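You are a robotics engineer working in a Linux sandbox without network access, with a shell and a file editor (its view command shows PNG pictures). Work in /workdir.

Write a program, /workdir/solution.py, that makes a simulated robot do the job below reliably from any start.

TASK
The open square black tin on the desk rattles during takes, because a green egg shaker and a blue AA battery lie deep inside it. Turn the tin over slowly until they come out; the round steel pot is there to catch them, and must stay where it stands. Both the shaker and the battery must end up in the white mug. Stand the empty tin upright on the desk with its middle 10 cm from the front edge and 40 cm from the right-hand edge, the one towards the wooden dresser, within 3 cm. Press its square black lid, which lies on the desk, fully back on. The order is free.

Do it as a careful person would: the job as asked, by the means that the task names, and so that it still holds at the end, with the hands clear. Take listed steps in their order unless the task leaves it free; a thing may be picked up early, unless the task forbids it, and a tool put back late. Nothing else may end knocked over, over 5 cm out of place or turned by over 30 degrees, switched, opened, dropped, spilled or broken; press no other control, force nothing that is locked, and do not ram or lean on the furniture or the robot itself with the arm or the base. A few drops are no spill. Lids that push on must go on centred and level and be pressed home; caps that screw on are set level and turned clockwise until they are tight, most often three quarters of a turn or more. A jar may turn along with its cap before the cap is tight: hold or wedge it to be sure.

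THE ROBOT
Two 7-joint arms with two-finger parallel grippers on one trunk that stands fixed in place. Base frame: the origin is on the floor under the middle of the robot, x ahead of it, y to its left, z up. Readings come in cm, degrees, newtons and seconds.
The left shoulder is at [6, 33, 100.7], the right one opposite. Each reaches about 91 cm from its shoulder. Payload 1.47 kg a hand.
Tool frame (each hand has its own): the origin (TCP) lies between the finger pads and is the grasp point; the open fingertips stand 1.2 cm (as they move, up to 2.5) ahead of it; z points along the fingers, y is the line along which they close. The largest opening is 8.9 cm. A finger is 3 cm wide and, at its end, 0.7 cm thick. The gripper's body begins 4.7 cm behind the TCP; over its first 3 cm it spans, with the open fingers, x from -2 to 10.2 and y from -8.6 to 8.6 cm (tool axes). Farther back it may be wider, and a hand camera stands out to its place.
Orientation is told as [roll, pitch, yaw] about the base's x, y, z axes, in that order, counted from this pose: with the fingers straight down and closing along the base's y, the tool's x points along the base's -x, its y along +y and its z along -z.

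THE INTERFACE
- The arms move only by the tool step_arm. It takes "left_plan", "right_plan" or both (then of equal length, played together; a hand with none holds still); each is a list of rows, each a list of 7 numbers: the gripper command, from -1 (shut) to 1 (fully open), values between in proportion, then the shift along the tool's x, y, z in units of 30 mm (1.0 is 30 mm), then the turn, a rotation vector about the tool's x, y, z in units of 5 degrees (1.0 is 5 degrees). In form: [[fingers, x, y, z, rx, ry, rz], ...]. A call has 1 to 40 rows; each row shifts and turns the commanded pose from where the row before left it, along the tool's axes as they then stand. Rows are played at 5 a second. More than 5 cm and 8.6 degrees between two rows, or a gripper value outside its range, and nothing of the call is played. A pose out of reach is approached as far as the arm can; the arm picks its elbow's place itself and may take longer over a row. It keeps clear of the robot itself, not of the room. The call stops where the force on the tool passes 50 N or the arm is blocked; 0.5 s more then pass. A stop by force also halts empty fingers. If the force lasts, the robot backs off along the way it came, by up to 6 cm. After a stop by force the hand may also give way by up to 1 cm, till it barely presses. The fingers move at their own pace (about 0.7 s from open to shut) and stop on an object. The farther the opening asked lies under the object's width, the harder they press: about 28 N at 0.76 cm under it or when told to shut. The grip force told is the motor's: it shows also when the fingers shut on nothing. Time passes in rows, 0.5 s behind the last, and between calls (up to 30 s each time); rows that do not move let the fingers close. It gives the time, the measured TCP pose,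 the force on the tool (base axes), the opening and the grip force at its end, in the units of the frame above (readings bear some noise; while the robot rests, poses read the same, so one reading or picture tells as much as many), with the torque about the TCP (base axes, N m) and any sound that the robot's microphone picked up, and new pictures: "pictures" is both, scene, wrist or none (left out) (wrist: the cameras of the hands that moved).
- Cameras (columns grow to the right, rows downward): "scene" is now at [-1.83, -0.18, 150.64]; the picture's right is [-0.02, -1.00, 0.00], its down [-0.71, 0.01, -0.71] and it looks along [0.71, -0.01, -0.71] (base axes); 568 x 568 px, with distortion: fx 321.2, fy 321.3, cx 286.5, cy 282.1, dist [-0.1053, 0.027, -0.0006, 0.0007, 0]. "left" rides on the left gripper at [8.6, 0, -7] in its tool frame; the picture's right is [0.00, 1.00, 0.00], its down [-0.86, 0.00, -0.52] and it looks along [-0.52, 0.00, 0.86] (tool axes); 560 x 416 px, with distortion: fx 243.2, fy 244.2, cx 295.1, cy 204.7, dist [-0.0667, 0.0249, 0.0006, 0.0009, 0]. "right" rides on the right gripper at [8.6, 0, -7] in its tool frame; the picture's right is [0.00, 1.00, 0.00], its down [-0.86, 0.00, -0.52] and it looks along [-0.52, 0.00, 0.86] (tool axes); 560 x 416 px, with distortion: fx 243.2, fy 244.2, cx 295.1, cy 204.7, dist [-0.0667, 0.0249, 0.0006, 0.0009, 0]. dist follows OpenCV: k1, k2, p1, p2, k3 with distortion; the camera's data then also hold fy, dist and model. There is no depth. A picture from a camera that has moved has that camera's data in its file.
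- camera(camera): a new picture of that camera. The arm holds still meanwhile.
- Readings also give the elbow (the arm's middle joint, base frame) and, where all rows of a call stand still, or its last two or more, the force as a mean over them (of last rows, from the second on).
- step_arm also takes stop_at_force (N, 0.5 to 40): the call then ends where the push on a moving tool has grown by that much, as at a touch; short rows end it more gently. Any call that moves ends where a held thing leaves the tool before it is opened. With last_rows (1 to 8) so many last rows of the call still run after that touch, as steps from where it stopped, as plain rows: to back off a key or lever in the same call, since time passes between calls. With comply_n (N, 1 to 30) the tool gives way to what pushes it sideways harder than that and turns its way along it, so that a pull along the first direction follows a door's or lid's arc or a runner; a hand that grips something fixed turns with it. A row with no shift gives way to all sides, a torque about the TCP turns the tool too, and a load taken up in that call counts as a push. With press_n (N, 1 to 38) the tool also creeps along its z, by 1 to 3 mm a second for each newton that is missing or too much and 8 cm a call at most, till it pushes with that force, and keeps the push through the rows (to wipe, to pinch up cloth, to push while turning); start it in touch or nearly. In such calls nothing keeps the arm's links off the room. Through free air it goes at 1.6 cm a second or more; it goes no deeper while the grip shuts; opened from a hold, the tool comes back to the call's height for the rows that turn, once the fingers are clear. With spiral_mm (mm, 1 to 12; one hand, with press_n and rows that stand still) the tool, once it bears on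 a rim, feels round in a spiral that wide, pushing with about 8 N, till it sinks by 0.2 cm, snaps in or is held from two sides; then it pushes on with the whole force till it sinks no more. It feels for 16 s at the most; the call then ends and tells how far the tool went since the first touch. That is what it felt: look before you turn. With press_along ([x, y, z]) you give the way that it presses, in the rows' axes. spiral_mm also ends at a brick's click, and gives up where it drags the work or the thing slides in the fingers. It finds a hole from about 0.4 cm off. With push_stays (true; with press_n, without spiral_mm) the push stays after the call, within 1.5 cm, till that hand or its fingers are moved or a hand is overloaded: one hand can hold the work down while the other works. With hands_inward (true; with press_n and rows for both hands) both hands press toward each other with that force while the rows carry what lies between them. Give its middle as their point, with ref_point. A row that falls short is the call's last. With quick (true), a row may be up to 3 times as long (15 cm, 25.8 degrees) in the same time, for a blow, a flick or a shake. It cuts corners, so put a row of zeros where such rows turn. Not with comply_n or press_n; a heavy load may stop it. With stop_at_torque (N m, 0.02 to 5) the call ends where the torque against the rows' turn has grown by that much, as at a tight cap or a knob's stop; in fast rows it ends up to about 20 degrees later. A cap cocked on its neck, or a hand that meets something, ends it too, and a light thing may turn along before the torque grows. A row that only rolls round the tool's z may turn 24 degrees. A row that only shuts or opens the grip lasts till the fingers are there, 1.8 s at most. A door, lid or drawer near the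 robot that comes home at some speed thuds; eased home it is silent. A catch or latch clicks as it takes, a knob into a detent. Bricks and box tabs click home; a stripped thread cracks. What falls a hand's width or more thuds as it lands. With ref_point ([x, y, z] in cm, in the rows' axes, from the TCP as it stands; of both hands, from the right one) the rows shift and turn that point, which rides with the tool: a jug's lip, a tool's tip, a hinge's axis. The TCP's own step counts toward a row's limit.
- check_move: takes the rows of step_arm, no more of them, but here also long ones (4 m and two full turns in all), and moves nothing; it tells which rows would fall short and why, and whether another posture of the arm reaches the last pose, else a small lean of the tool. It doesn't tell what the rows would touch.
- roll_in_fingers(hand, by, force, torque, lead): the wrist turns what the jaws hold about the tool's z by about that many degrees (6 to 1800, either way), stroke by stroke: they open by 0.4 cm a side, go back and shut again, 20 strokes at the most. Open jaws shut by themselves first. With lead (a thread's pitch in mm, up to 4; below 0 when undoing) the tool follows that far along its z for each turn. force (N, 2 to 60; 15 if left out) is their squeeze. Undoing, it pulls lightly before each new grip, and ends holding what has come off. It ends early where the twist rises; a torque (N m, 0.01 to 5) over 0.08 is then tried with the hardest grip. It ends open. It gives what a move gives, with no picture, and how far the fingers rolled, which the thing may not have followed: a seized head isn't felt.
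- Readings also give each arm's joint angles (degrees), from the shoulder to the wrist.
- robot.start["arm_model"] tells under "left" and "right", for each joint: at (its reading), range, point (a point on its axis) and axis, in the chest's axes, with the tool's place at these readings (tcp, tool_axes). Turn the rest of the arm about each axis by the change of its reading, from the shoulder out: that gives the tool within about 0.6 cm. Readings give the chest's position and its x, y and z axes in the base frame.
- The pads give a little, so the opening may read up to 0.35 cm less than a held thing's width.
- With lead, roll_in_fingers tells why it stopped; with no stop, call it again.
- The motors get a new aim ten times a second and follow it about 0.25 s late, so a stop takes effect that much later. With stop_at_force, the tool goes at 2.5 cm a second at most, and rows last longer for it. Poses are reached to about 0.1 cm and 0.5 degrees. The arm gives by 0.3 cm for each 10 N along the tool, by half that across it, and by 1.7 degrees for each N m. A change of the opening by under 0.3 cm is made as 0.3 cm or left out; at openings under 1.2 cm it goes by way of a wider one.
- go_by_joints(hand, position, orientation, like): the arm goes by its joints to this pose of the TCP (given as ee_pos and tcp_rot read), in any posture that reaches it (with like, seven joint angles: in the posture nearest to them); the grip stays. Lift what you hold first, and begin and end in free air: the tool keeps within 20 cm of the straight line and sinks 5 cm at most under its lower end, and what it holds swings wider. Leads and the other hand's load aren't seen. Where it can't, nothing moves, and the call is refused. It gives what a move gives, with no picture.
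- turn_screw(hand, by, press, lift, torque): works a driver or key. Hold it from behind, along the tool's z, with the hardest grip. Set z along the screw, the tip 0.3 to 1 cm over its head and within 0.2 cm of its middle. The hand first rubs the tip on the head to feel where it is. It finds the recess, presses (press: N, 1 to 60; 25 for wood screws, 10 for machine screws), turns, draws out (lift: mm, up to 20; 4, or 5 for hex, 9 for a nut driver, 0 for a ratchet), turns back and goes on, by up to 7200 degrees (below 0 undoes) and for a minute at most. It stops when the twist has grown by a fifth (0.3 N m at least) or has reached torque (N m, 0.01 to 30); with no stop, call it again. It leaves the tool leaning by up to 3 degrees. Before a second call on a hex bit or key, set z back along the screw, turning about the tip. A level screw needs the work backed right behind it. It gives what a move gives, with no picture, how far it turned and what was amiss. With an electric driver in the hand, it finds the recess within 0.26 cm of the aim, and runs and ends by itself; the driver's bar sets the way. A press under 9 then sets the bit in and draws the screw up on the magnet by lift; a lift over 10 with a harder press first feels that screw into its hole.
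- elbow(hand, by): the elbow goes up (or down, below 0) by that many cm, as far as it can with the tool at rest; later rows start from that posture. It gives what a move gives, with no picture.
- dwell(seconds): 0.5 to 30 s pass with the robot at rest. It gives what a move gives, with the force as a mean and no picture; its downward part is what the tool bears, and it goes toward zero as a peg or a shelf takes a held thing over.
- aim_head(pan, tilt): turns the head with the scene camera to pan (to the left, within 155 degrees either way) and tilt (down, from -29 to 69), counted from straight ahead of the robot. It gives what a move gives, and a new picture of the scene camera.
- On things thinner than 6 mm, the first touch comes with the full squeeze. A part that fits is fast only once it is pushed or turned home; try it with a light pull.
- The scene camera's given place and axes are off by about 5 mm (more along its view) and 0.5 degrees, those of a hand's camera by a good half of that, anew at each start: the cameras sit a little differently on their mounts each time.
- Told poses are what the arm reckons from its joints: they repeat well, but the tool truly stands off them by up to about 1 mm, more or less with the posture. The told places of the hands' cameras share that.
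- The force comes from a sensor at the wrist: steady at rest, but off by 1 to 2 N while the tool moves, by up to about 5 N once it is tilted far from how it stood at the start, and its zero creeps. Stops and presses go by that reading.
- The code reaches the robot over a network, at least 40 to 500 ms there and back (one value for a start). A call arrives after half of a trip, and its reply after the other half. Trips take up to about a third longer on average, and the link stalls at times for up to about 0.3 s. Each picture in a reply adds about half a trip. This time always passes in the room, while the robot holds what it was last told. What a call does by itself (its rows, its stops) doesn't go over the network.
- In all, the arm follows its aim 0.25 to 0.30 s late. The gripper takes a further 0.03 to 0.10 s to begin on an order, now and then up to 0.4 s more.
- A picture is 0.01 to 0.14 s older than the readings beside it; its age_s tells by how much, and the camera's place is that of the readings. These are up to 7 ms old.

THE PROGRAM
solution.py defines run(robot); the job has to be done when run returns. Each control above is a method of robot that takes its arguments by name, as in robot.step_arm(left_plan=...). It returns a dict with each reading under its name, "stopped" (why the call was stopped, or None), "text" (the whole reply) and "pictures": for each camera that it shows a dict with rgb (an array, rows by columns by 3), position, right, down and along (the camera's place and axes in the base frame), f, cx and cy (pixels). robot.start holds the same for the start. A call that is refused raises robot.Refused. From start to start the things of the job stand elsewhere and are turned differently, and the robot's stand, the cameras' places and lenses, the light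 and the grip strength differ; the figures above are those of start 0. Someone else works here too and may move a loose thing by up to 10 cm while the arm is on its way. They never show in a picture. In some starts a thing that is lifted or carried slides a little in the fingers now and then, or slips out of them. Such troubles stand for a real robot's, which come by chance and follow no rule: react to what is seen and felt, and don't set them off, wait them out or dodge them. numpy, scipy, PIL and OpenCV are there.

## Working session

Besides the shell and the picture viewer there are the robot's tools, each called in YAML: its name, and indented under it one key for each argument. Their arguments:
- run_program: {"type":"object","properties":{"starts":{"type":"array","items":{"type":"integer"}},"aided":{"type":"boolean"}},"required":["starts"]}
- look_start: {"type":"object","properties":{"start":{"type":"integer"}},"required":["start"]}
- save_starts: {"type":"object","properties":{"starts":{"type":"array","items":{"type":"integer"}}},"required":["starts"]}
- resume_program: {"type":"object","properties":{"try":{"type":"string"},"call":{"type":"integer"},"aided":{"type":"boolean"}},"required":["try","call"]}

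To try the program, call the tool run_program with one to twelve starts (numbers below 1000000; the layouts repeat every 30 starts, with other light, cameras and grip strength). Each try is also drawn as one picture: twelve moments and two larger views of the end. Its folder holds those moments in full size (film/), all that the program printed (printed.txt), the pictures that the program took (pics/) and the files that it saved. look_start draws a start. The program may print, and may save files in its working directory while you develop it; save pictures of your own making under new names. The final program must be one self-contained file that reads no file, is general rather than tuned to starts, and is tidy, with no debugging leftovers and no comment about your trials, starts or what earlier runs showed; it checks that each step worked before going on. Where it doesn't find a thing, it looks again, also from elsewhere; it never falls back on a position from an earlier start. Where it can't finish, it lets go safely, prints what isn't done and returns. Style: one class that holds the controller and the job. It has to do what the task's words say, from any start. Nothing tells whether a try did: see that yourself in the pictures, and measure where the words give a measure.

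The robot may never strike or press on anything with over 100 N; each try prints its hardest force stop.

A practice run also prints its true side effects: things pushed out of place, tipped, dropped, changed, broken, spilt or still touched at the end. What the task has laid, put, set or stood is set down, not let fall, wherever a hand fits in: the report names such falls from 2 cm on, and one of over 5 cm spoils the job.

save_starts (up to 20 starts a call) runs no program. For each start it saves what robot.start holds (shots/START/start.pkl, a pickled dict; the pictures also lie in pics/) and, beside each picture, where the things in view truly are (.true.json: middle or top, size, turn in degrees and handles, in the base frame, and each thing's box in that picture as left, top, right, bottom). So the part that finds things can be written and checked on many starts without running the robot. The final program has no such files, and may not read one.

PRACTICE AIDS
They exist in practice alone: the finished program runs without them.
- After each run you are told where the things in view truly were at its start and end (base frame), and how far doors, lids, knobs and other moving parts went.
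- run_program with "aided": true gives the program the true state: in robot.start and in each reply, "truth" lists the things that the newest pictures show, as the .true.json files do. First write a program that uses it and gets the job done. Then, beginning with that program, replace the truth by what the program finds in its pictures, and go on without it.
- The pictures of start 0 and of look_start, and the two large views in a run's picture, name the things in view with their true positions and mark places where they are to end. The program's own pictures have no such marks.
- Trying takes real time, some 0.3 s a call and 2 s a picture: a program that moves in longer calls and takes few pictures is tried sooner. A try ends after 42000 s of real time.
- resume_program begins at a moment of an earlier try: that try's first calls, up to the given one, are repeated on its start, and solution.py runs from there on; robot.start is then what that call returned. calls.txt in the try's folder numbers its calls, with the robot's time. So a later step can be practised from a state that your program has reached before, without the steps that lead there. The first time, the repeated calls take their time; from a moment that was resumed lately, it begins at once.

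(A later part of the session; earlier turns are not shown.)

View /workdir/tmp/a.png

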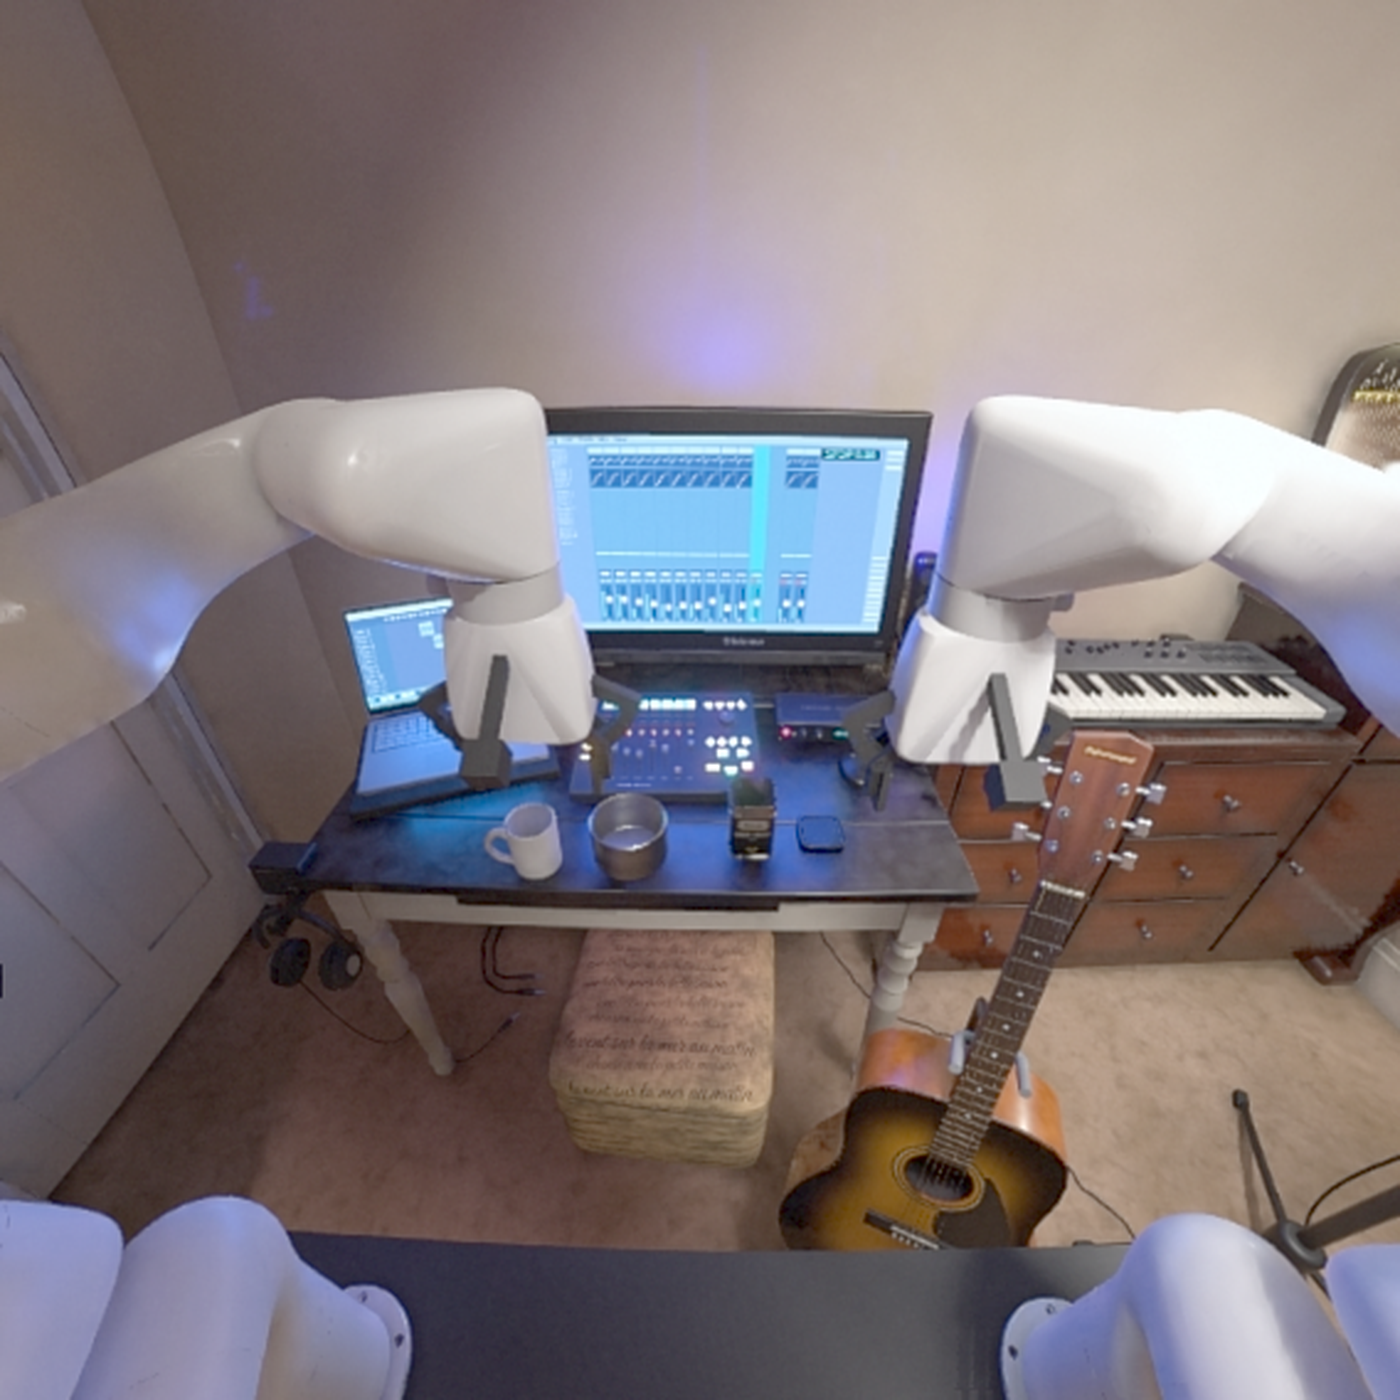

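View /workdir/tmp/b.png

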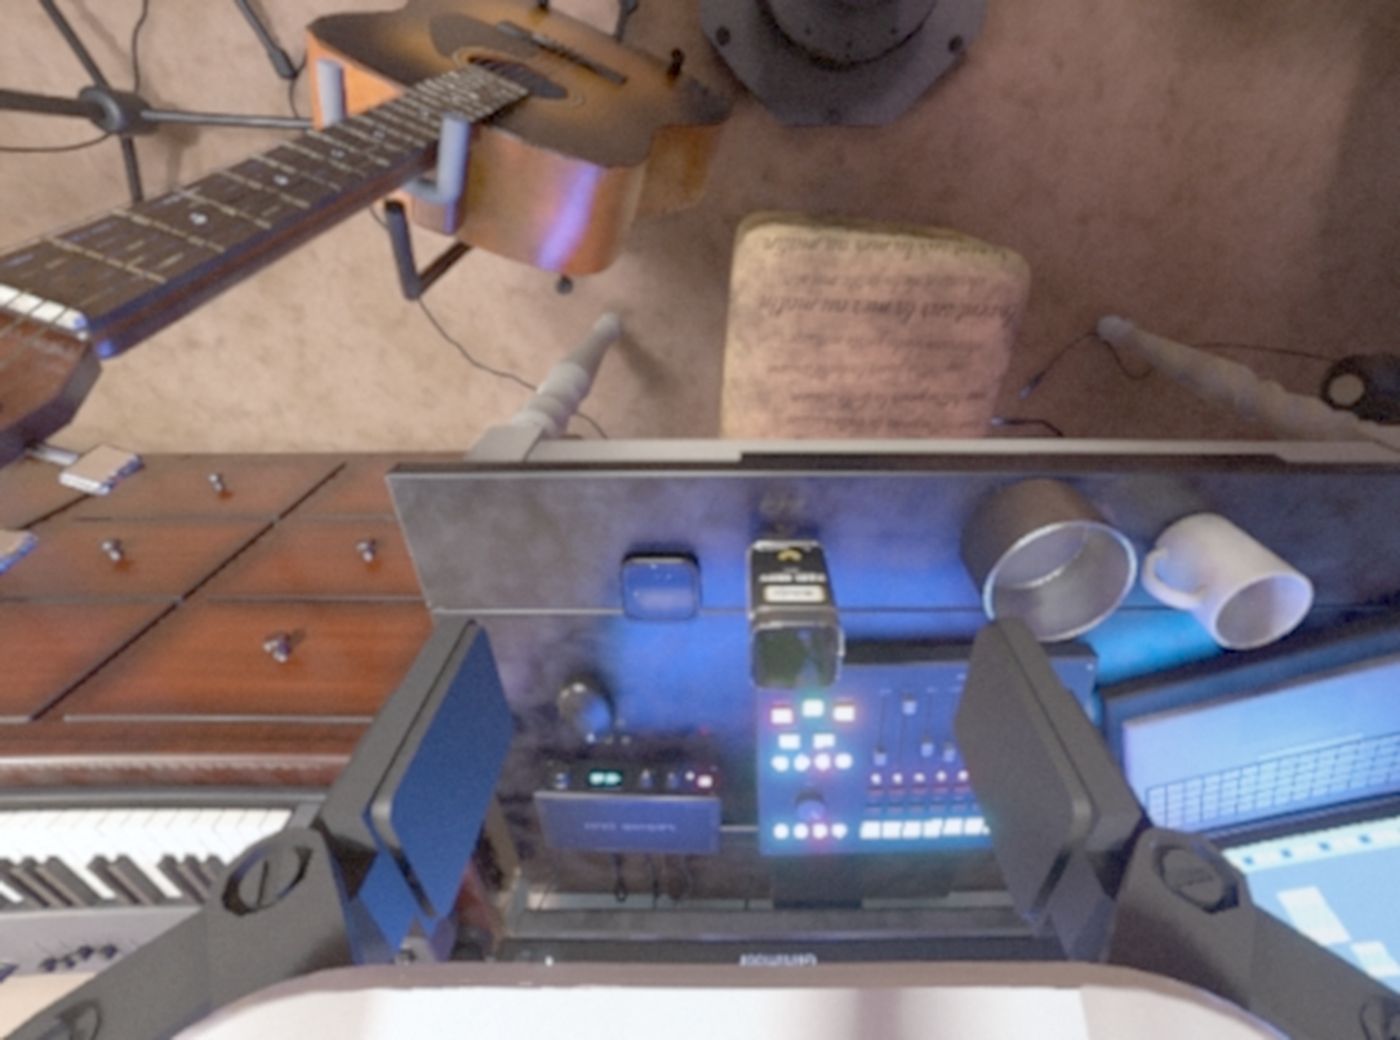

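```bash
cd /workdir; cat > lib.py <<'EOF'
import numpy as np, pickle, json, cv2
from scipy.spatial.transform import Rotation as Rot
DOWN=np.diag([-1.,1.,-1.])
def rpy2R(rpy): return Rot.from_euler('xyz',rpy,degrees=True).as_matrix()@DOWN
def R2rpy(R): return Rot.from_matrix(R@DOWN).as_euler('xyz',degrees=True)
def rot(axis,deg):
    if isinstance(axis,str): axis=np.eye(3)['xyz'.index(axis)]
    a=np.asarray(axis,float); return Rot.from_rotvec(a/np.linalg.norm(a)*np.radians(deg)).as_matrix()
class Arm:
    def __init__(s,m,chest=(0,0,100.7)):
        s.q0=np.array(m['at']); s.rng=np.array(m['range']); s.pt=np.array(m['point'])+chest; s.ax=np.array(m['axis']); s.tcp=np.array(m['tcp'])+chest; s.R=np.array(m['tool_axes']).T
    def fk(s,q):
        R=np.eye(3); t=np.zeros(3); P=[];A=[]
        for i in range(7):
            P.append(R@s.pt[i]+t); A.append(R@s.ax[i])
            r=rot(s.ax[i],q[i]-s.q0[i])
            t=t+R@(s.pt[i]-r@s.pt[i]); R=R@r
        return R@s.tcp+t,R@s.R,np.array(P),np.array(A)
    def ik(s,p,R,q,it=100):
        q=np.array(q,float)
        for _ in range(it):
            pp,RR,P,A=s.fk(q)
            e=np.r_[p-pp,20*Rot.from_matrix(R@RR.T).as_rotvec()]
            if np.linalg.norm(e)<0.01: break
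            J=np.r_[np.cross(A,pp-P).T,20*A.T]
            dq=J.T@np.linalg.solve(J@J.T+4*np.eye(6),e)
            dq=np.degrees(dq); dq*=min(1,15/np.abs(dq).max())
            q=np.clip(q+dq,s.rng[:,0]+2,s.rng[:,1]-2)
        return q,np.linalg.norm(e)
def proj(cam,P):
    P=np.asarray(P,float)-np.array(cam['position'])
    x=P@np.array(cam['right']);y=P@np.array(cam['down']);z=P@np.array(cam['along'])
    x=x/z;y=y/z;k1,k2,p1,p2,k3=cam['dist'];r=x*x+y*y;d=1+k1*r+k2*r*r+k3*r**3
    return np.stack([cam['f']*(x*d+2*p1*x*y+p2*(r+2*x*x))+cam['cx'],cam['fy']*(y*d+p1*(r+2*y*y)+2*p2*x*y)+cam['cy']],-1)
def ray(cam,uv):
    K=np.array([[cam['f'],0,cam['cx']],[0,cam['fy'],cam['cy']],[0,0,1]])
    n=cv2.undistortPointsIter(np.array(uv,float).reshape(-1,1,2),K,np.array(cam['dist'],float),None,None,(3,30,1e-6)).reshape(-1,2)
    return n[:,:1]*np.array(cam['right'])+n[:,1:]*np.array(cam['down'])+np.array(cam['along'])
def onz(cam,uv,z):
    d=ray(cam,uv);c=np.array(cam['position']);return c+d*((z-c[2])/d[:,2:])
def tri(obs):
    A=np.zeros((3,3));b=np.zeros(3)
    for cam,uv in obs:
        d=ray(cam,[uv])[0];d/=np.linalg.norm(d);M=np.eye(3)-np.outer(d,d);A+=M;b+=M@np.array(cam['position'])
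    return np.linalg.solve(A,b)
def load(png):
    c=json.load(open(png[:-4]+'.json'));c['rgb']=cv2.imread(png)[:,:,::-1].copy();return c
def gam(a,g=0.55): return ((a/255.)**g*255).astype('uint8')
def save(n,a): cv2.imwrite(n,a[:,:,::-1])
def montage(ims,cols,scale=1):
    ims=[cv2.resize(i,None,fx=scale,fy=scale,interpolation=cv2.INTER_CUBIC if scale>1 else cv2.INTER_AREA) if scale!=1 else i for i in ims]
    h=max(i.shape[0] for i in ims);w=max(i.shape[1] for i in ims);rows=-(-len(ims)//cols)
    W=np.zeros((rows*h,cols*w,3),'uint8')
    for k,i in enumerate(ims): W[k//cols*h:k//cols*h+i.shape[0],k%cols*w:k%cols*w+i.shape[1]]=i
    return W
EOF
cat > tmp/k1.py <<'EOF'
import sys; sys.path.insert(0,'/workdir')
from lib import *
np.set_printoptions(precision=1,suppress=True,linewidth=200)
d=pickle.load(open('shots/0/start.pkl','rb'))
A=Arm(d['arm_model']['right'])
print(A.fk(np.zeros(7)))
rng=np.random.default_rng(0)
for pitch in (0,20):
  for roll in (0,-70,-140):
    R=rot('x',roll)@rot('y',-90+pitch)@rot('z',180)@DOWN
    p=np.array([67,-12,83.]) if roll==0 else np.array([64.5,-2,92.])
    print('pitch',pitch,'roll',roll)
    S=[]
    for k in range(25):
        q,e=A.ik(p,R,rng.uniform(A.rng[:,0],A.rng[:,1]))
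        if e<0.05: S.append(q)
    S.sort(key=lambda q:-A.fk(q)[2][3][2])
    for q in S[:8]: 
        P=A.fk(q)[2]; print(q,'elbow',P[3],'wrist',P[5])
EOF
python3 tmp/k1.py
```

```text
(array([ -4.1, -33. , 188.9]), array([[-1., -0.,  0.],
       [ 0., -1.,  0.],
       [ 0.,  0.,  1.]]), array([[  6. , -33. , 100.7],
       [  6. , -33. , 100.7],
       [  6. , -33. , 130. ],
       [ 11.3, -33. , 130. ],
       [  3.5, -33. , 164.2],
       [  3.5, -33. , 164.2],
       [ -4.1, -33. , 173.9]]), array([[ 0.,  0.,  1.],
       [ 0.,  1.,  0.],
       [ 0.,  0.,  1.],
       [ 0.,  1., -0.],
       [-0., -0.,  1.],
       [ 0.,  1., -0.],
       [ 0.,  0.,  1.]]))
pitch 0 roll 0
[  34.6   39.3   -6.   121.  -148.3   71.   173. ] elbow [ 24.9 -20.6 120.1] wrist [ 42.3 -12.9  90.5]
[  62.4   47.   -34.4  118.8 -140.2   59.7 -173. ] elbow [ 19.9 -12.8 117.5] wrist [ 42.3 -11.1  90.5]
[  62.4   47.   -34.4  118.8 -140.2   59.7 -173. ] elbow [ 19.9 -12.8 117.5] wrist [ 42.3 -11.1  90.5]
[  62.4   47.   -34.4  118.8 -140.2   59.7 -173. ] elbow [ 19.9 -12.8 117.5] wrist [ 42.3 -11.1  90.5]
[ -14.7   50.9   42.   123.6 -167.2   84.1  146.5] elbow [ 31.3 -36.  116.2] wrist [ 42.3 -16.2  89.3]
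[ -21.3   56.2   48.1  123.9 -171.7   85.4  140.7] elbow [ 31.9 -38.9 114.1] wrist [ 42.3 -16.8  88.9]
[ -23.    57.7   49.6  124.  -173.    85.6  139. ] elbow [ 32.  -39.7 113.5] wrist [ 42.3 -17.   88.7]
[ -23.    57.7   49.6  124.  -173.    85.6  139. ] elbow [ 32.  -39.7 113.5] wrist [ 42.3 -17.   88.7]
pitch 0 roll -70
[-146.7  -29.5 -173.   118.3 -136.7   67.5   85.8] elbow [ 21.5 -22.1 123.6] wrist [39.8 -5.1 98.9]
[  73.3   36.2  -37.3  115.7 -127.9   52.    98.9] elbow [ 15.  -14.1 121.9] wrist [39.8 -3.5 99.5]
[  76.2   37.7  -40.7  115.4 -127.1   50.3  100.2] elbow [ 14.3 -13.4 121.4] wrist [39.8 -3.3 99.5]
[  83.    42.3  -49.   114.6 -125.2   45.5  103.9] elbow [ 12.6 -11.4 120.1] wrist [39.8 -2.8 99.6]
[ -89.3  -50.5  120.7  113.3 -122.6   37.8  109.8] elbow [ 10.2  -8.6 117.3] wrist [39.8 -2.  99.6]
[-130.   -54.9  173.   103.3   49.2  -70.9  -82.6] elbow [ 23.8 -12.8 113.3] wrist [39.8 -0.4 84.6]
[ 81.3  67.9 -46.2 108.8  59.8 -48.1 -58. ] elbow [ 14.1  -5.4 108.4] wrist [39.8 -3.6 84.6]
[ -26.3   72.9   72.9  123.  -173.    92.7   43.3] elbow [ 33.7 -41.1 107.8] wrist [39.8 -9.  95. ]
pitch 0 roll -140
[  43.1   29.5   -3.7  117.7 -134.6   64.3   18.7] elbow [ 20.1 -20.3 123.6] wrist [39.8 -4.8 99.1]
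[  67.    33.6  -30.   116.2 -129.5   55.2   26.3] elbow [ 16.3 -15.6 122.6] wrist [39.8 -3.8 99.4]
[   4.7   35.6   37.9  120.  -144.8   77.3    5.5] elbow [ 26.1 -28.1 122.1] wrist [39.8 -6.3 98.3]
[  72.2   35.7  -36.   115.8 -128.2   52.6   28.4] elbow [ 15.2 -14.4 122. ] wrist [39.8 -3.5 99.4]
[  72.5   35.8  -36.3  115.8 -128.2   52.5   28.5] elbow [ 15.2 -14.3 122. ] wrist [39.8 -3.5 99.4]
[-101.   -66.   136.8  108.3   59.3  -50.4 -130.4] elbow [ 14.9  -5.9 109.1] wrist [39.8 -3.3 84.5]
[ 153.7  -72.9 -107.1  123.  -173.    92.7  -26.7] elbow [ 33.7 -41.1 107.8] wrist [39.8 -9.  95. ]
[ 101.5   86.9  -84.6  105.6 -124.6    7.2   72.8] elbow [  5.3  -3.3 101.8] wrist [39.8  2.1 98.4]
pitch 20 roll 0
[-131.4  -34.4  154.5  115.1 -144.2   34.6  173. ] elbow [ 21.2 -19.2 122.2] wrist [ 46.4 -12.9  98.5]
[  65.3   42.1  -43.8  113.  -146.4   27.6 -173. ] elbow [ 18.7 -14.1 119.9] wrist [ 46.4 -11.1  98.5]
[  65.3   42.1  -43.8  113.  -146.4   27.6 -173. ] elbow [ 18.7 -14.1 119.9] wrist [ 46.4 -11.1  98.5]
[ 71.4  63.4 -48.9 122.8  22.5 -41.8  39.7] elbow [ 18.6  -8.  110.7] wrist [ 41.8 -16.9  86. ]
[ 173.   -67.2 -129.5  110.4   27.5  -76.6  -48.5] elbow [ 34.6 -32.4 108.9] wrist [42.1 -6.3 86.7]
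[ -7.4  67.7  51.  110.4  27.2 -76.8 -49.1] elbow [ 34.6 -32.6 108.8] wrist [42.1 -6.3 86.8]
[ -48.3   97.7   79.1  124.6 -173.    76.7   90. ] elbow [ 29.1 -51.2  95.8] wrist [ 43.8 -19.6  91.4]
[159.7 -98.9 -98.1 107.2   8.8 -86.4 -86. ] elbow [ 34.8 -38.1  95.4] wrist [43.6 -4.4 90.9]
pitch 20 roll -70
[  39.7   33.9    6.2  106.5 -108.4   70.7   69.9] elbow [ 21.6 -19.4 122.1] wrist [ 40.4   1.2 100.8]
[-173.   -44.  -133.6  108.4 -124.6   89.6   62.1] elbow [ 28.3 -26.4 119.3] wrist [ 40.1   0.5 100.1]
[-95.1 -46.9 128.9 105.6 -85.3  41.9  73.2] elbow [ 12.2  -9.8 118.3] wrist [ 40.6   1.5 101. ]
[ -11.4   70.1   73.5  111.5 -150.7  108.8   44.8] elbow [ 34.5 -33.6 109.3] wrist [39.5 -0.7 98.2]
[  65.    65.   -23.1   76.4   95.3  -58.6 -111.1] elbow [ 19.9  -8.  108.7] wrist [42.2 10.8 89.1]
[-153.4  -71.5 -138.2   72.4   48.6  -91.4 -125.3] elbow [ 30.4 -16.9 106.3] wrist [42.8 11.9 90.5]
[-76.3 -90.4  97.8 112.9   2.2   9.3  21.2] elbow [ 4.1 -3.3 99.8] wrist [38.9 -1.3 95.2]
[ 164.2  -90.7  -96.2  112.8 -173.   115.    28.1] elbow [ 35.6 -36.   99.8] wrist [39.  -1.2 96.1]
pitch 20 roll -140
[  34.2   43.8   13.2  109.  -130.5   95.4   13.7] elbow [ 25.2 -18.5 118.3] wrist [38.8  0.3 92. ]
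[  30.9   44.4   16.9  109.2 -132.4   97.1   12.4] elbow [ 25.9 -19.3 118.1] wrist [38.8  0.2 91.9]
[-109.4  -48.1  150.9  106.6 -111.    74.3   24. ] elbow [ 16.7 -10.4 116.9] wrist [38.9  1.6 92.5]
[  -7.5   70.6   59.6  112.7 -173.   115.2  -16.7] elbow [ 34.9 -32.2 107.9] wrist [38.8 -2.6 89.4]
[  -7.5   70.6   59.6  112.7 -173.   115.2  -16.7] elbow [ 34.9 -32.2 107.9] wrist [38.8 -2.6 89.4]
[ 172.6  -70.7 -120.4  112.7 -173.   115.2  -16.7] elbow [ 34.9 -32.2 107.9] wrist [38.8 -2.6 89.4]
[  38.3   75.4   13.2   71.5   45.4  -93.  -172.2] elbow [ 28.5 -13.7 103.1] wrist [43.9  7.2 79.4]
[-13.3  81.7  66.2 112.7 173.  115.2 -27.3] elbow [ 35.6 -35.  102.8] wrist [39.  -3.3 88.2]
```

```bash
cd /workdir; cat > base.py <<'EOF'
import numpy as np, cv2, pickle
from scipy.spatial.transform import Rotation as Rot
np.set_printoptions(precision=2,suppress=True,linewidth=200)
DOWN=np.diag([-1.,1.,-1.])
def rot(axis,deg):
    if isinstance(axis,str): axis=np.eye(3)['xyz'.index(axis)]
    a=np.asarray(axis,float); return Rot.from_rotvec(a/np.linalg.norm(a)*np.radians(deg)).as_matrix()
class B:
    def __init__(s,robot):
        s.robot=robot; s.r=robot.start; s.gap={h:s.r[h+'_finger_gap'] for h in('left','right')}
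    def pose(s,h):
        return np.array(s.r[h+'_ee_pos'],float),Rot.from_euler('xyz',s.r[h+'_tcp_rot'],degrees=True).as_matrix()@DOWN
    def rows(s,h,way,step=3.,turn=7.):
        p,R=s.pose(h); out=[]; g=float(np.clip(s.gap[h]/8.9*2-1,-1,1))
        for p1,R1 in way:
            p1=np.asarray(p1,float); w=Rot.from_matrix(R.T@R1).as_rotvec()
            n=max(1,int(np.ceil(max(np.linalg.norm(p1-p)/step,np.degrees(np.linalg.norm(w))/turn))))
            d=(p1-p)/n; dR=Rot.from_rotvec(w/n).as_matrix()
            for i in range(n):
                out.append([g,*(R.T@d/3),*(np.degrees(w/n)/5)]); R=R@dR
            p=p1
        return [[float(v) for v in r] for r in out]
    def go(s,h,*way,step=3.,turn=7.,**kw):
        rows=s.rows(h,way,step,turn)
        for i in range(0,len(rows),40):
            s.r=s.robot.step_arm(**{h+'_plan':rows[i:i+40]},**kw)
            if s.r['stopped']: break
        p,R=s.pose(h)
        print('go',h,'err',p-way[-1][0],np.degrees(Rot.from_matrix(R@way[-1][1].T).as_rotvec()),'F',s.r[h+'_force'],'q',s.r[h+'_joint angles'],'el',s.r[h+'_elbow'],s.r['stopped'])
        return s.r
    def grip(s,h,gap):
        s.gap[h]=gap; g=float(np.clip(gap/8.9*2-1,-1,1))
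        s.r=s.robot.step_arm(**{h+'_plan':[[g,0,0,0,0,0,0]]})
        print('grip',h,gap,s.r[h+'_finger_gap'],s.r[h+'_grasp_force'])
    def cam(s,c):
        r=s.robot.camera(camera=c); return r['pictures'][c]
    def truth(s,r=None):
        return {t['name']:t for t in (r or s.r).get('truth',[])}
EOF
cat > e1.py <<'EOF'
def run(robot):
    b=B(robot)
    print(robot.start.get('truth'))
    b.go('right',([52,-12,108],DOWN))
    r=robot.camera(camera='right'); print(r['text']); print(r.keys())
    b.go('right',([72,-12,100],DOWN))
    r=robot.camera(camera='right'); print(r['truth'])
    b.go('right',([71,-12,96],rot('y',15)@DOWN))
    r=robot.camera(camera='right')
    b.go('right',([68,-23,94],DOWN))
    r=robot.camera(camera='right'); print(r['truth'])
    b.go('right',([68,-24,83],DOWN))
    r=robot.camera(camera='right')
    b.go('right',([68,-24,98],DOWN),([50,-15,105],DOWN))
    b.go('left',([55,20,105],DOWN))
    r=robot.camera(camera='left')
    b.go('left',([66,7,94],DOWN))
    r=robot.camera(camera='left')
    b.go('left',([63,34,96],DOWN))
    r=robot.camera(camera='left')
    b.go('left',([45,20,110],DOWN))
    b.go('right',([35,-8,118],DOWN))
    r=robot.aim_head(pan=-10,tilt=45);print(r['text'])
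    for g in (8.9,6,4.3,3,1.4,0):
        b.grip('right',g); b.cam('scene'); b.cam('right')
EOF
cat base.py e1.py > solution.py
```

```text
(no output)
```

run_program:
  starts: [0]
  aided: true

```text
start 0: the program ran to its end; ended at 43 s after 38 calls; force stops 0; side effects: none; picture: runs/003_start0/film.png
truly, at the start (base frame, cm): tea tin middle [67.0, -12.0, 81.6], turned -90.0 degrees; cleaning tank middle [64.5, 6.4, 79.8], turned -73.0 degrees; desk top top [64.5, 8.5, 76.0], turned -90.0 degrees; mug middle [61.2, 34.9, 80.7], turned 92.0 degrees; acoustic guitar a string tuning peg middle [41.9, -39.9, 108.4], turned to 0.0 degrees (shut -720.0, open 720.0); acoustic guitar d string tuning peg middle [42.9, -40.3, 112.4], turned to 0.0 degrees (shut -720.0, open 720.0); acoustic guitar low e tuning peg middle [41.0, -39.4, 104.5], turned to 0.0 degrees (shut -720.0, open 720.0); acoustic guitar b string tuning peg middle [37.5, -50.3, 108.4], turned to -0.0 degrees (shut -720.0, open 720.0); acoustic guitar g string tuning peg middle [38.5, -50.8, 112.3], turned to -0.0 degrees (shut -720.0, open 720.0); acoustic guitar high e tuning peg middle [36.6, -49.9, 104.4], turned to -0.0 degrees (shut -720.0, open 720.0)
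truly, at the end (base frame, cm): tea tin middle [67.0, -12.0, 81.6], turned -90.0 degrees; cleaning tank middle [64.5, 6.4, 79.8], turned -73.0 degrees; desk top top [64.5, 8.5, 76.0], turned -90.0 degrees; mug middle [61.2, 34.9, 80.7], turned 92.0 degrees; acoustic guitar d string tuning peg middle [42.9, -40.3, 112.4], turned to 0.0 degrees (shut -720.0, open 720.0); acoustic guitar a string tuning peg middle [41.9, -39.9, 108.4], turned to 0.0 degrees (shut -720.0, open 720.0); acoustic guitar low e tuning peg middle [41.0, -39.4, 104.5], turned to 0.0 degrees (shut -720.0, open 720.0); acoustic guitar g string tuning peg middle [38.5, -50.8, 112.3], turned to -0.0 degrees (shut -720.0, open 720.0); acoustic guitar b string tuning peg middle [37.5, -50.3, 108.4], turned to -0.0 degrees (shut -720.0, open 720.0); acoustic guitar high e tuning peg middle [36.6, -49.9, 104.4], turned to -0.0 degrees (shut -720.0, open 720.0)
truly, parts that move: acoustic guitar a string tuning peg turns from -720 (shut) to 720 (open) degrees: 0 at the start, 0 to 0 on the way, 0 at the end; acoustic guitar d string tuning peg turns from -720 (shut) to 720 (open) degrees: 0 at the start, 0 to 0 on the way, 0 at the end; acoustic guitar low e tuning peg turns from -720 (shut) to 720 (open) degrees: 0 at the start, 0 to 0 on the way, 0 at the end; acoustic guitar b string tuning peg turns from -720 (shut) to 720 (open) degrees: -0 at the start, -0 to -0 on the way, -0 at the end; acoustic guitar g string tuning peg turns from -720 (shut) to 720 (open) degrees: -0 at the start, -0 to -0 on the way, -0 at the end; acoustic guitar high e tuning peg turns from -720 (shut) to 720 (open) degrees: -0 at the start, -0 to -0 on the way, -0 at the end; fader controller play button slides from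 0 (shut) to 2 (open) mm: -0 at the start, -0 to -0 on the way, -0 at the end; fader controller record button slides from 0 (shut) to 2 (open) mm: -0 at the start, -0 to -0 on the way, -0 at the end
n': [0.0, 0.2]}, {'name': 'audio interface vocal gain knob', 'centre': [93.5, -24.1, 79.4], 'handles': [[93.4, -24.1, 79.4]], 'moves': 'turns', 'axis': [1.0, -0.04, 0.0], 'pivot': [94.4, -24.1, 79.4], 'now': 150.0, 'shut_open': [0.0, 270.0]}, {'name': 'audio interface guitar gain knob', 'centre': [93.4, -27.3, 79.4], 'handles': [[93.3, -27.3, 79.4]], 'moves': 'turns', 'axis': [1.0, -0.04, 0.0], 'pivot': [94.3, -27.3, 79.4], 'now': 135.0, 'shut_open': [0.0, 270.0]}, {'name': 'audio interface phantom power button', 'centre': [94.2, -20.5, 79.7], 'handles': [[93.9, -20.5, 79.7]], 'moves': 'slides', 'axis': [1.0, -0.04, 0.0], 'now': -0.0, 'shut_open': [0.0, 0.2]}]
go right err [ 0.08 -0.07  0.02] [-0.1  0.  -0.1] F [-0.1, -0.2, 0.1] q [15.2, 38.9, -9.2, 85.2, 6.7, 56.4, -175.6] el [27.9, -27.91, 120.2] None
go right err [-0.05  0.02 -0.01] [-0.4 -0.1 -0.1] F [0.4, 0.1, -0.2] q [24.4, -0.9, -1.9, 104.3, -0.4, 76.6, -157.3] el [10.4, -31.2, 130.11] None
go left err [0.02 0.04 0.06] [0.  0.1 0. ] F [-0.1, 0.0, 0.2] q [24.9, 5.6, -10.7, 96.7, 1.1, 77.9, -166.0] el [13.61, 30.49, 129.4] None
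go left err [0.01 0.02 0.08] [0. 0. 0.] F [0.1, -0.1, 0.1] q [27.0, 39.6, -5.8, 65.2, 3.8, 75.3, -158.5] el [26.5, 23.21, 119.9] None
go left err [ 0.03 -0.04 -0.14] [0. 0. 0.] F [0.2, -0.2, -0.1] q [-20.2, 21.2, 23.1, 92.6, -8.8, 68.1, -175.2] el [20.9, 36.3, 126.29] None
go left err [ 0.07  0.03 -0.03] [0. 0. 0.] F [0.1, -0.1, -0.2] q [-14.8, -14.6, 28.3, 108.4, 6.9, 84.6, -167.9] el [3.79, 29.82, 130.18] None
go right err [-0.01 -0.13 -0.01] [ 0.2  0.1 -0.1] F [0.1, 0.6, -0.5] q [31.0, -14.8, 7.5, 96.9, 2.2, 97.7, -141.3] el [3.5, -33.69, 130.4] None
clock: 31.7
left_ee_pos: [45.07, 20.01, 109.98]
left_tcp_rot: [0.0, 0.0, 0.0]
left_force: [0.0, -0.2, 0.0]
left_wrist_torque: [0.03, -0.01, 0.01]
left_finger_gap: 8.89
left_grasp_force: 0.0
left_joint angles: [-14.7, -14.7, 28.3, 108.4, 6.9, 84.6, -167.9]
left_elbow: [3.79, 29.82, 130.18]
right_ee_pos: [35.01, -8.13, 118.01]
right_tcp_rot: [0.3, 0.2, -0.1]
right_force: [-0.2, 0.3, -0.1]
right_wrist_torque: [-0.05, -0.04, 0.0]
right_finger_gap: 8.89
right_grasp_force: 0.0
right_joint angles: [31.0, -14.8, 7.5, 96.8, 2.3, 97.8, -141.4]
right_elbow: [3.6, -33.68, 130.38]
chest position: [-0.0, 0.01, 100.7]
chest axes: [[1.0, 0.0, 0.0], [0.0, 1.0, 0.0], [0.0, 0.0, 1.0]]
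head pan, tilt: [-9.9, 45.1]
grip right 8.9 8.89 0.0
grip right 6 6.0 0.0
grip right 4.3 4.29 0.0
grip right 3 3.0 0.0
grip right 1.4 1.41 0.0
grip right 0 0.0 22.4
```

```bash
cd /workdir; ls runs/003_start0 runs/003_start0/pics | head -70 | tr '\n' ' '; echo; cat runs/003_start0/calls.txt | cut -c1-150 | head -20; grep -v "^\[{" runs/003_start0/printed.txt | cut -c1-200 | head -40; python3 - <<'EOF'
import ast
T={}
for l in open('/workdir/runs/003_start0/printed.txt'):
    if l.startswith('[{'):
        for t in ast.literal_eval(l): T[t['name']]=t
for n,t in T.items():
    if 'peg' not in n: print(n,t.get('centre',t.get('top')),t.get('size'),t.get('yaw'),t.get('tilt'))
EOF
```

```text
runs/003_start0: calls.txt film film.png pics printed.txt solution.py  runs/003_start0/pics: 000_left.json 000_left.png 000_right.json 000_right.png 000_scene.json 000_scene.png 002_right.json 002_right.png 005_right.json 005_right.png 007_right.json 007_right.png 009_right.json 009_right.png 012_right.json 012_right.png 016_left.json 016_left.png 018_left.json 018_left.png 021_left.json 021_left.png 025_scene.json 025_scene.png 027_scene.json 027_scene.png 028_right.json 028_right.png 030_scene.json 030_scene.png 031_right.json 031_right.png 033_scene.json 033_scene.png 034_right.json 034_right.png 036_scene.json 036_scene.png 037_right.json 037_right.png 039_scene.json 039_scene.png 040_right.json 040_right.png 042_scene.json 042_scene.png 043_right.json 043_right.png 
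1 2.4 s step_arm
2 2.6 s camera
3 5.3 s step_arm
4 5.6 s camera
5 7.0 s step_arm
6 7.2 s camera
7 9.2 s step_arm
8 9.5 s camera
9 11.3 s step_arm
10 11.5 s camera
11 15.0 s step_arm
12 17.5 s step_arm
13 17.7 s camera
14 20.8 s step_arm
15 21.0 s camera
16 24.6 s step_arm
17 24.8 s camera
18 28.3 s step_arm
19 30.4 s step_arm
20 31.7 s aim_head
go right err [-0.04  0.05 -0.08] [ 0.1  0.1 -0.2] F [0.2, 0.5, -0.1] q [68.9, 7.9, -48.2, 91.9, 6.0, 82.9, -159.7] el [12.41, -27.39, 129.2] None
taken
dict_keys(['stopped', 'text', 'taken', 'truth', 'pictures'])
go right err [-1.76 -0.04  0.71] [0.1 0.  0.3] F [0.0, 0.2, 0.1] q [24.2, 60.0, -33.7, 20.9, 29.5, 102.1, -167.8] el [32.3, -24.4, 111.61] None
go right err [-0.85 -0.1   4.57] [  0.15 -14.8    0.38] F [-0.2, 0.1, 0.0] q [25.5, 56.9, -30.4, 26.9, 25.5, 99.4, -168.3] el [31.49, -23.82, 112.92] None
go right err [-0.06  0.01  0.02] [ 0.1 -0.  -0.1] F [0.3, -0.3, -0.1] q [19.7, 33.5, -15.1, 76.2, 8.8, 71.4, -175.6] el [25.62, -27.41, 122.31] None
go right err [ 0.08 -0.07  0.02] [-0.1  0.  -0.1] F [-0.1, -0.2, 0.1] q [15.2, 38.9, -9.2, 85.2, 6.7, 56.4, -175.6] el [27.9, -27.91, 120.2] None
go right err [-0.05  0.02 -0.01] [-0.4 -0.1 -0.1] F [0.4, 0.1, -0.2] q [24.4, -0.9, -1.9, 104.3, -0.4, 76.6, -157.3] el [10.4, -31.2, 130.11] None
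go left err [0.02 0.04 0.06] [0.  0.1 0. ] F [-0.1, 0.0, 0.2] q [24.9, 5.6, -10.7, 96.7, 1.1, 77.9, -166.0] el [13.61, 30.49, 129.4] None
go left err [0.01 0.02 0.08] [0. 0. 0.] F [0.1, -0.1, 0.1] q [27.0, 39.6, -5.8, 65.2, 3.8, 75.3, -158.5] el [26.5, 23.21, 119.9] None
go left err [ 0.03 -0.04 -0.14] [0. 0. 0.] F [0.2, -0.2, -0.1] q [-20.2, 21.2, 23.1, 92.6, -8.8, 68.1, -175.2] el [20.9, 36.3, 126.29] None
go left err [ 0.07  0.03 -0.03] [0. 0. 0.] F [0.1, -0.1, -0.2] q [-14.8, -14.6, 28.3, 108.4, 6.9, 84.6, -167.9] el [3.79, 29.82, 130.18] None
go right err [-0.01 -0.13 -0.01] [ 0.2  0.1 -0.1] F [0.1, 0.6, -0.5] q [31.0, -14.8, 7.5, 96.9, 2.2, 97.7, -141.3] el [3.5, -33.69, 130.4] None
clock: 31.7
left_ee_pos: [45.07, 20.01, 109.98]
left_tcp_rot: [0.0, 0.0, 0.0]
left_force: [0.0, -0.2, 0.0]
left_wrist_torque: [0.03, -0.01, 0.01]
left_finger_gap: 8.89
left_grasp_force: 0.0
left_joint angles: [-14.7, -14.7, 28.3, 108.4, 6.9, 84.6, -167.9]
left_elbow: [3.79, 29.82, 130.18]
right_ee_pos: [35.01, -8.13, 118.01]
right_tcp_rot: [0.3, 0.2, -0.1]
right_force: [-0.2, 0.3, -0.1]
right_wrist_torque: [-0.05, -0.04, 0.0]
right_finger_gap: 8.89
right_grasp_force: 0.0
right_joint angles: [31.0, -14.8, 7.5, 96.8, 2.3, 97.8, -141.4]
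right_elbow: [3.6, -33.68, 130.38]
chest position: [-0.0, 0.01, 100.7]
chest axes: [[1.0, 0.0, 0.0], [0.0, 1.0, 0.0], [0.0, 0.0, 1.0]]
head pan, tilt: [-9.9, 45.1]
grip right 8.9 8.89 0.0
grip right 6 6.0 0.0
grip right 4.3 4.29 0.0
grip right 3 3.0 0.0
grip right 1.4 1.41 0.0
grip right 0 0.0 22.4
tea tin [67.0, -12.0, 81.6] [7.4, 7.4, 11.3] -90.0 0
cleaning tank [64.5, 6.4, 79.8] [12.4, 12.3, 7.6] -73.0 0
desk top [64.5, 8.5, 76.0] [104.0, 14.0] -90.0 None
mug [61.2, 34.9, 80.7] [11.6, 7.8, 9.5] 92.0 0
egg shaker [65.9, -12.0, 79.1] [4.3, 4.3, 5.4] -90.0 0
aa cell [68.6, -12.0, 77.1] [5.0, 1.4, 1.4] -90.0 0
fader controller play button [81.1, -9.0, 79.8] None None None
fader controller record button [82.2, -12.1, 79.9] None None None
fader controller rewind button [81.8, -5.6, 79.9] None None None
fader controller marker button [85.8, -11.2, 80.3] None None None
fader controller stop button [85.7, -7.5, 80.3] None None None
click fader [80.5, 0.9, 80.2] None None None
lid [68.0, -24.0, 76.9] [8.2, 8.2, 1.8] -90.0 0
master fader [87.8, -1.3, 80.9] None None None
echo fader [86.4, 3.6, 80.8] None None None
fader controller jog knob [95.3, -8.5, 81.8] None None None
computer mouse [84.5, -33.2, 77.7] [6.1, 10.4, 3.4] -82.0 0
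audio interface vocal gain knob [93.5, -24.1, 79.4] None None None
audio interface guitar gain knob [93.4, -27.3, 79.4] None None None
audio interface phantom power button [94.2, -20.5, 79.7] None None None
```

```bash
cd /workdir; python3 -c "
from lib import *
d='runs/003_start0/pics/'
save('tmp/a.png',montage([gam(load(d+n+'.png')['rgb'],0.65) for n in ['002_right','005_right','009_right','012_right','018_left','021_left']],2,1.5))
save('tmp/b.png',montage([gam(load(d+n+'_scene.png')['rgb'],0.5)[150:330,200:380] for n in ['027','030','033','036','039','042']],3,3))
"
```

```text
(no output)
```

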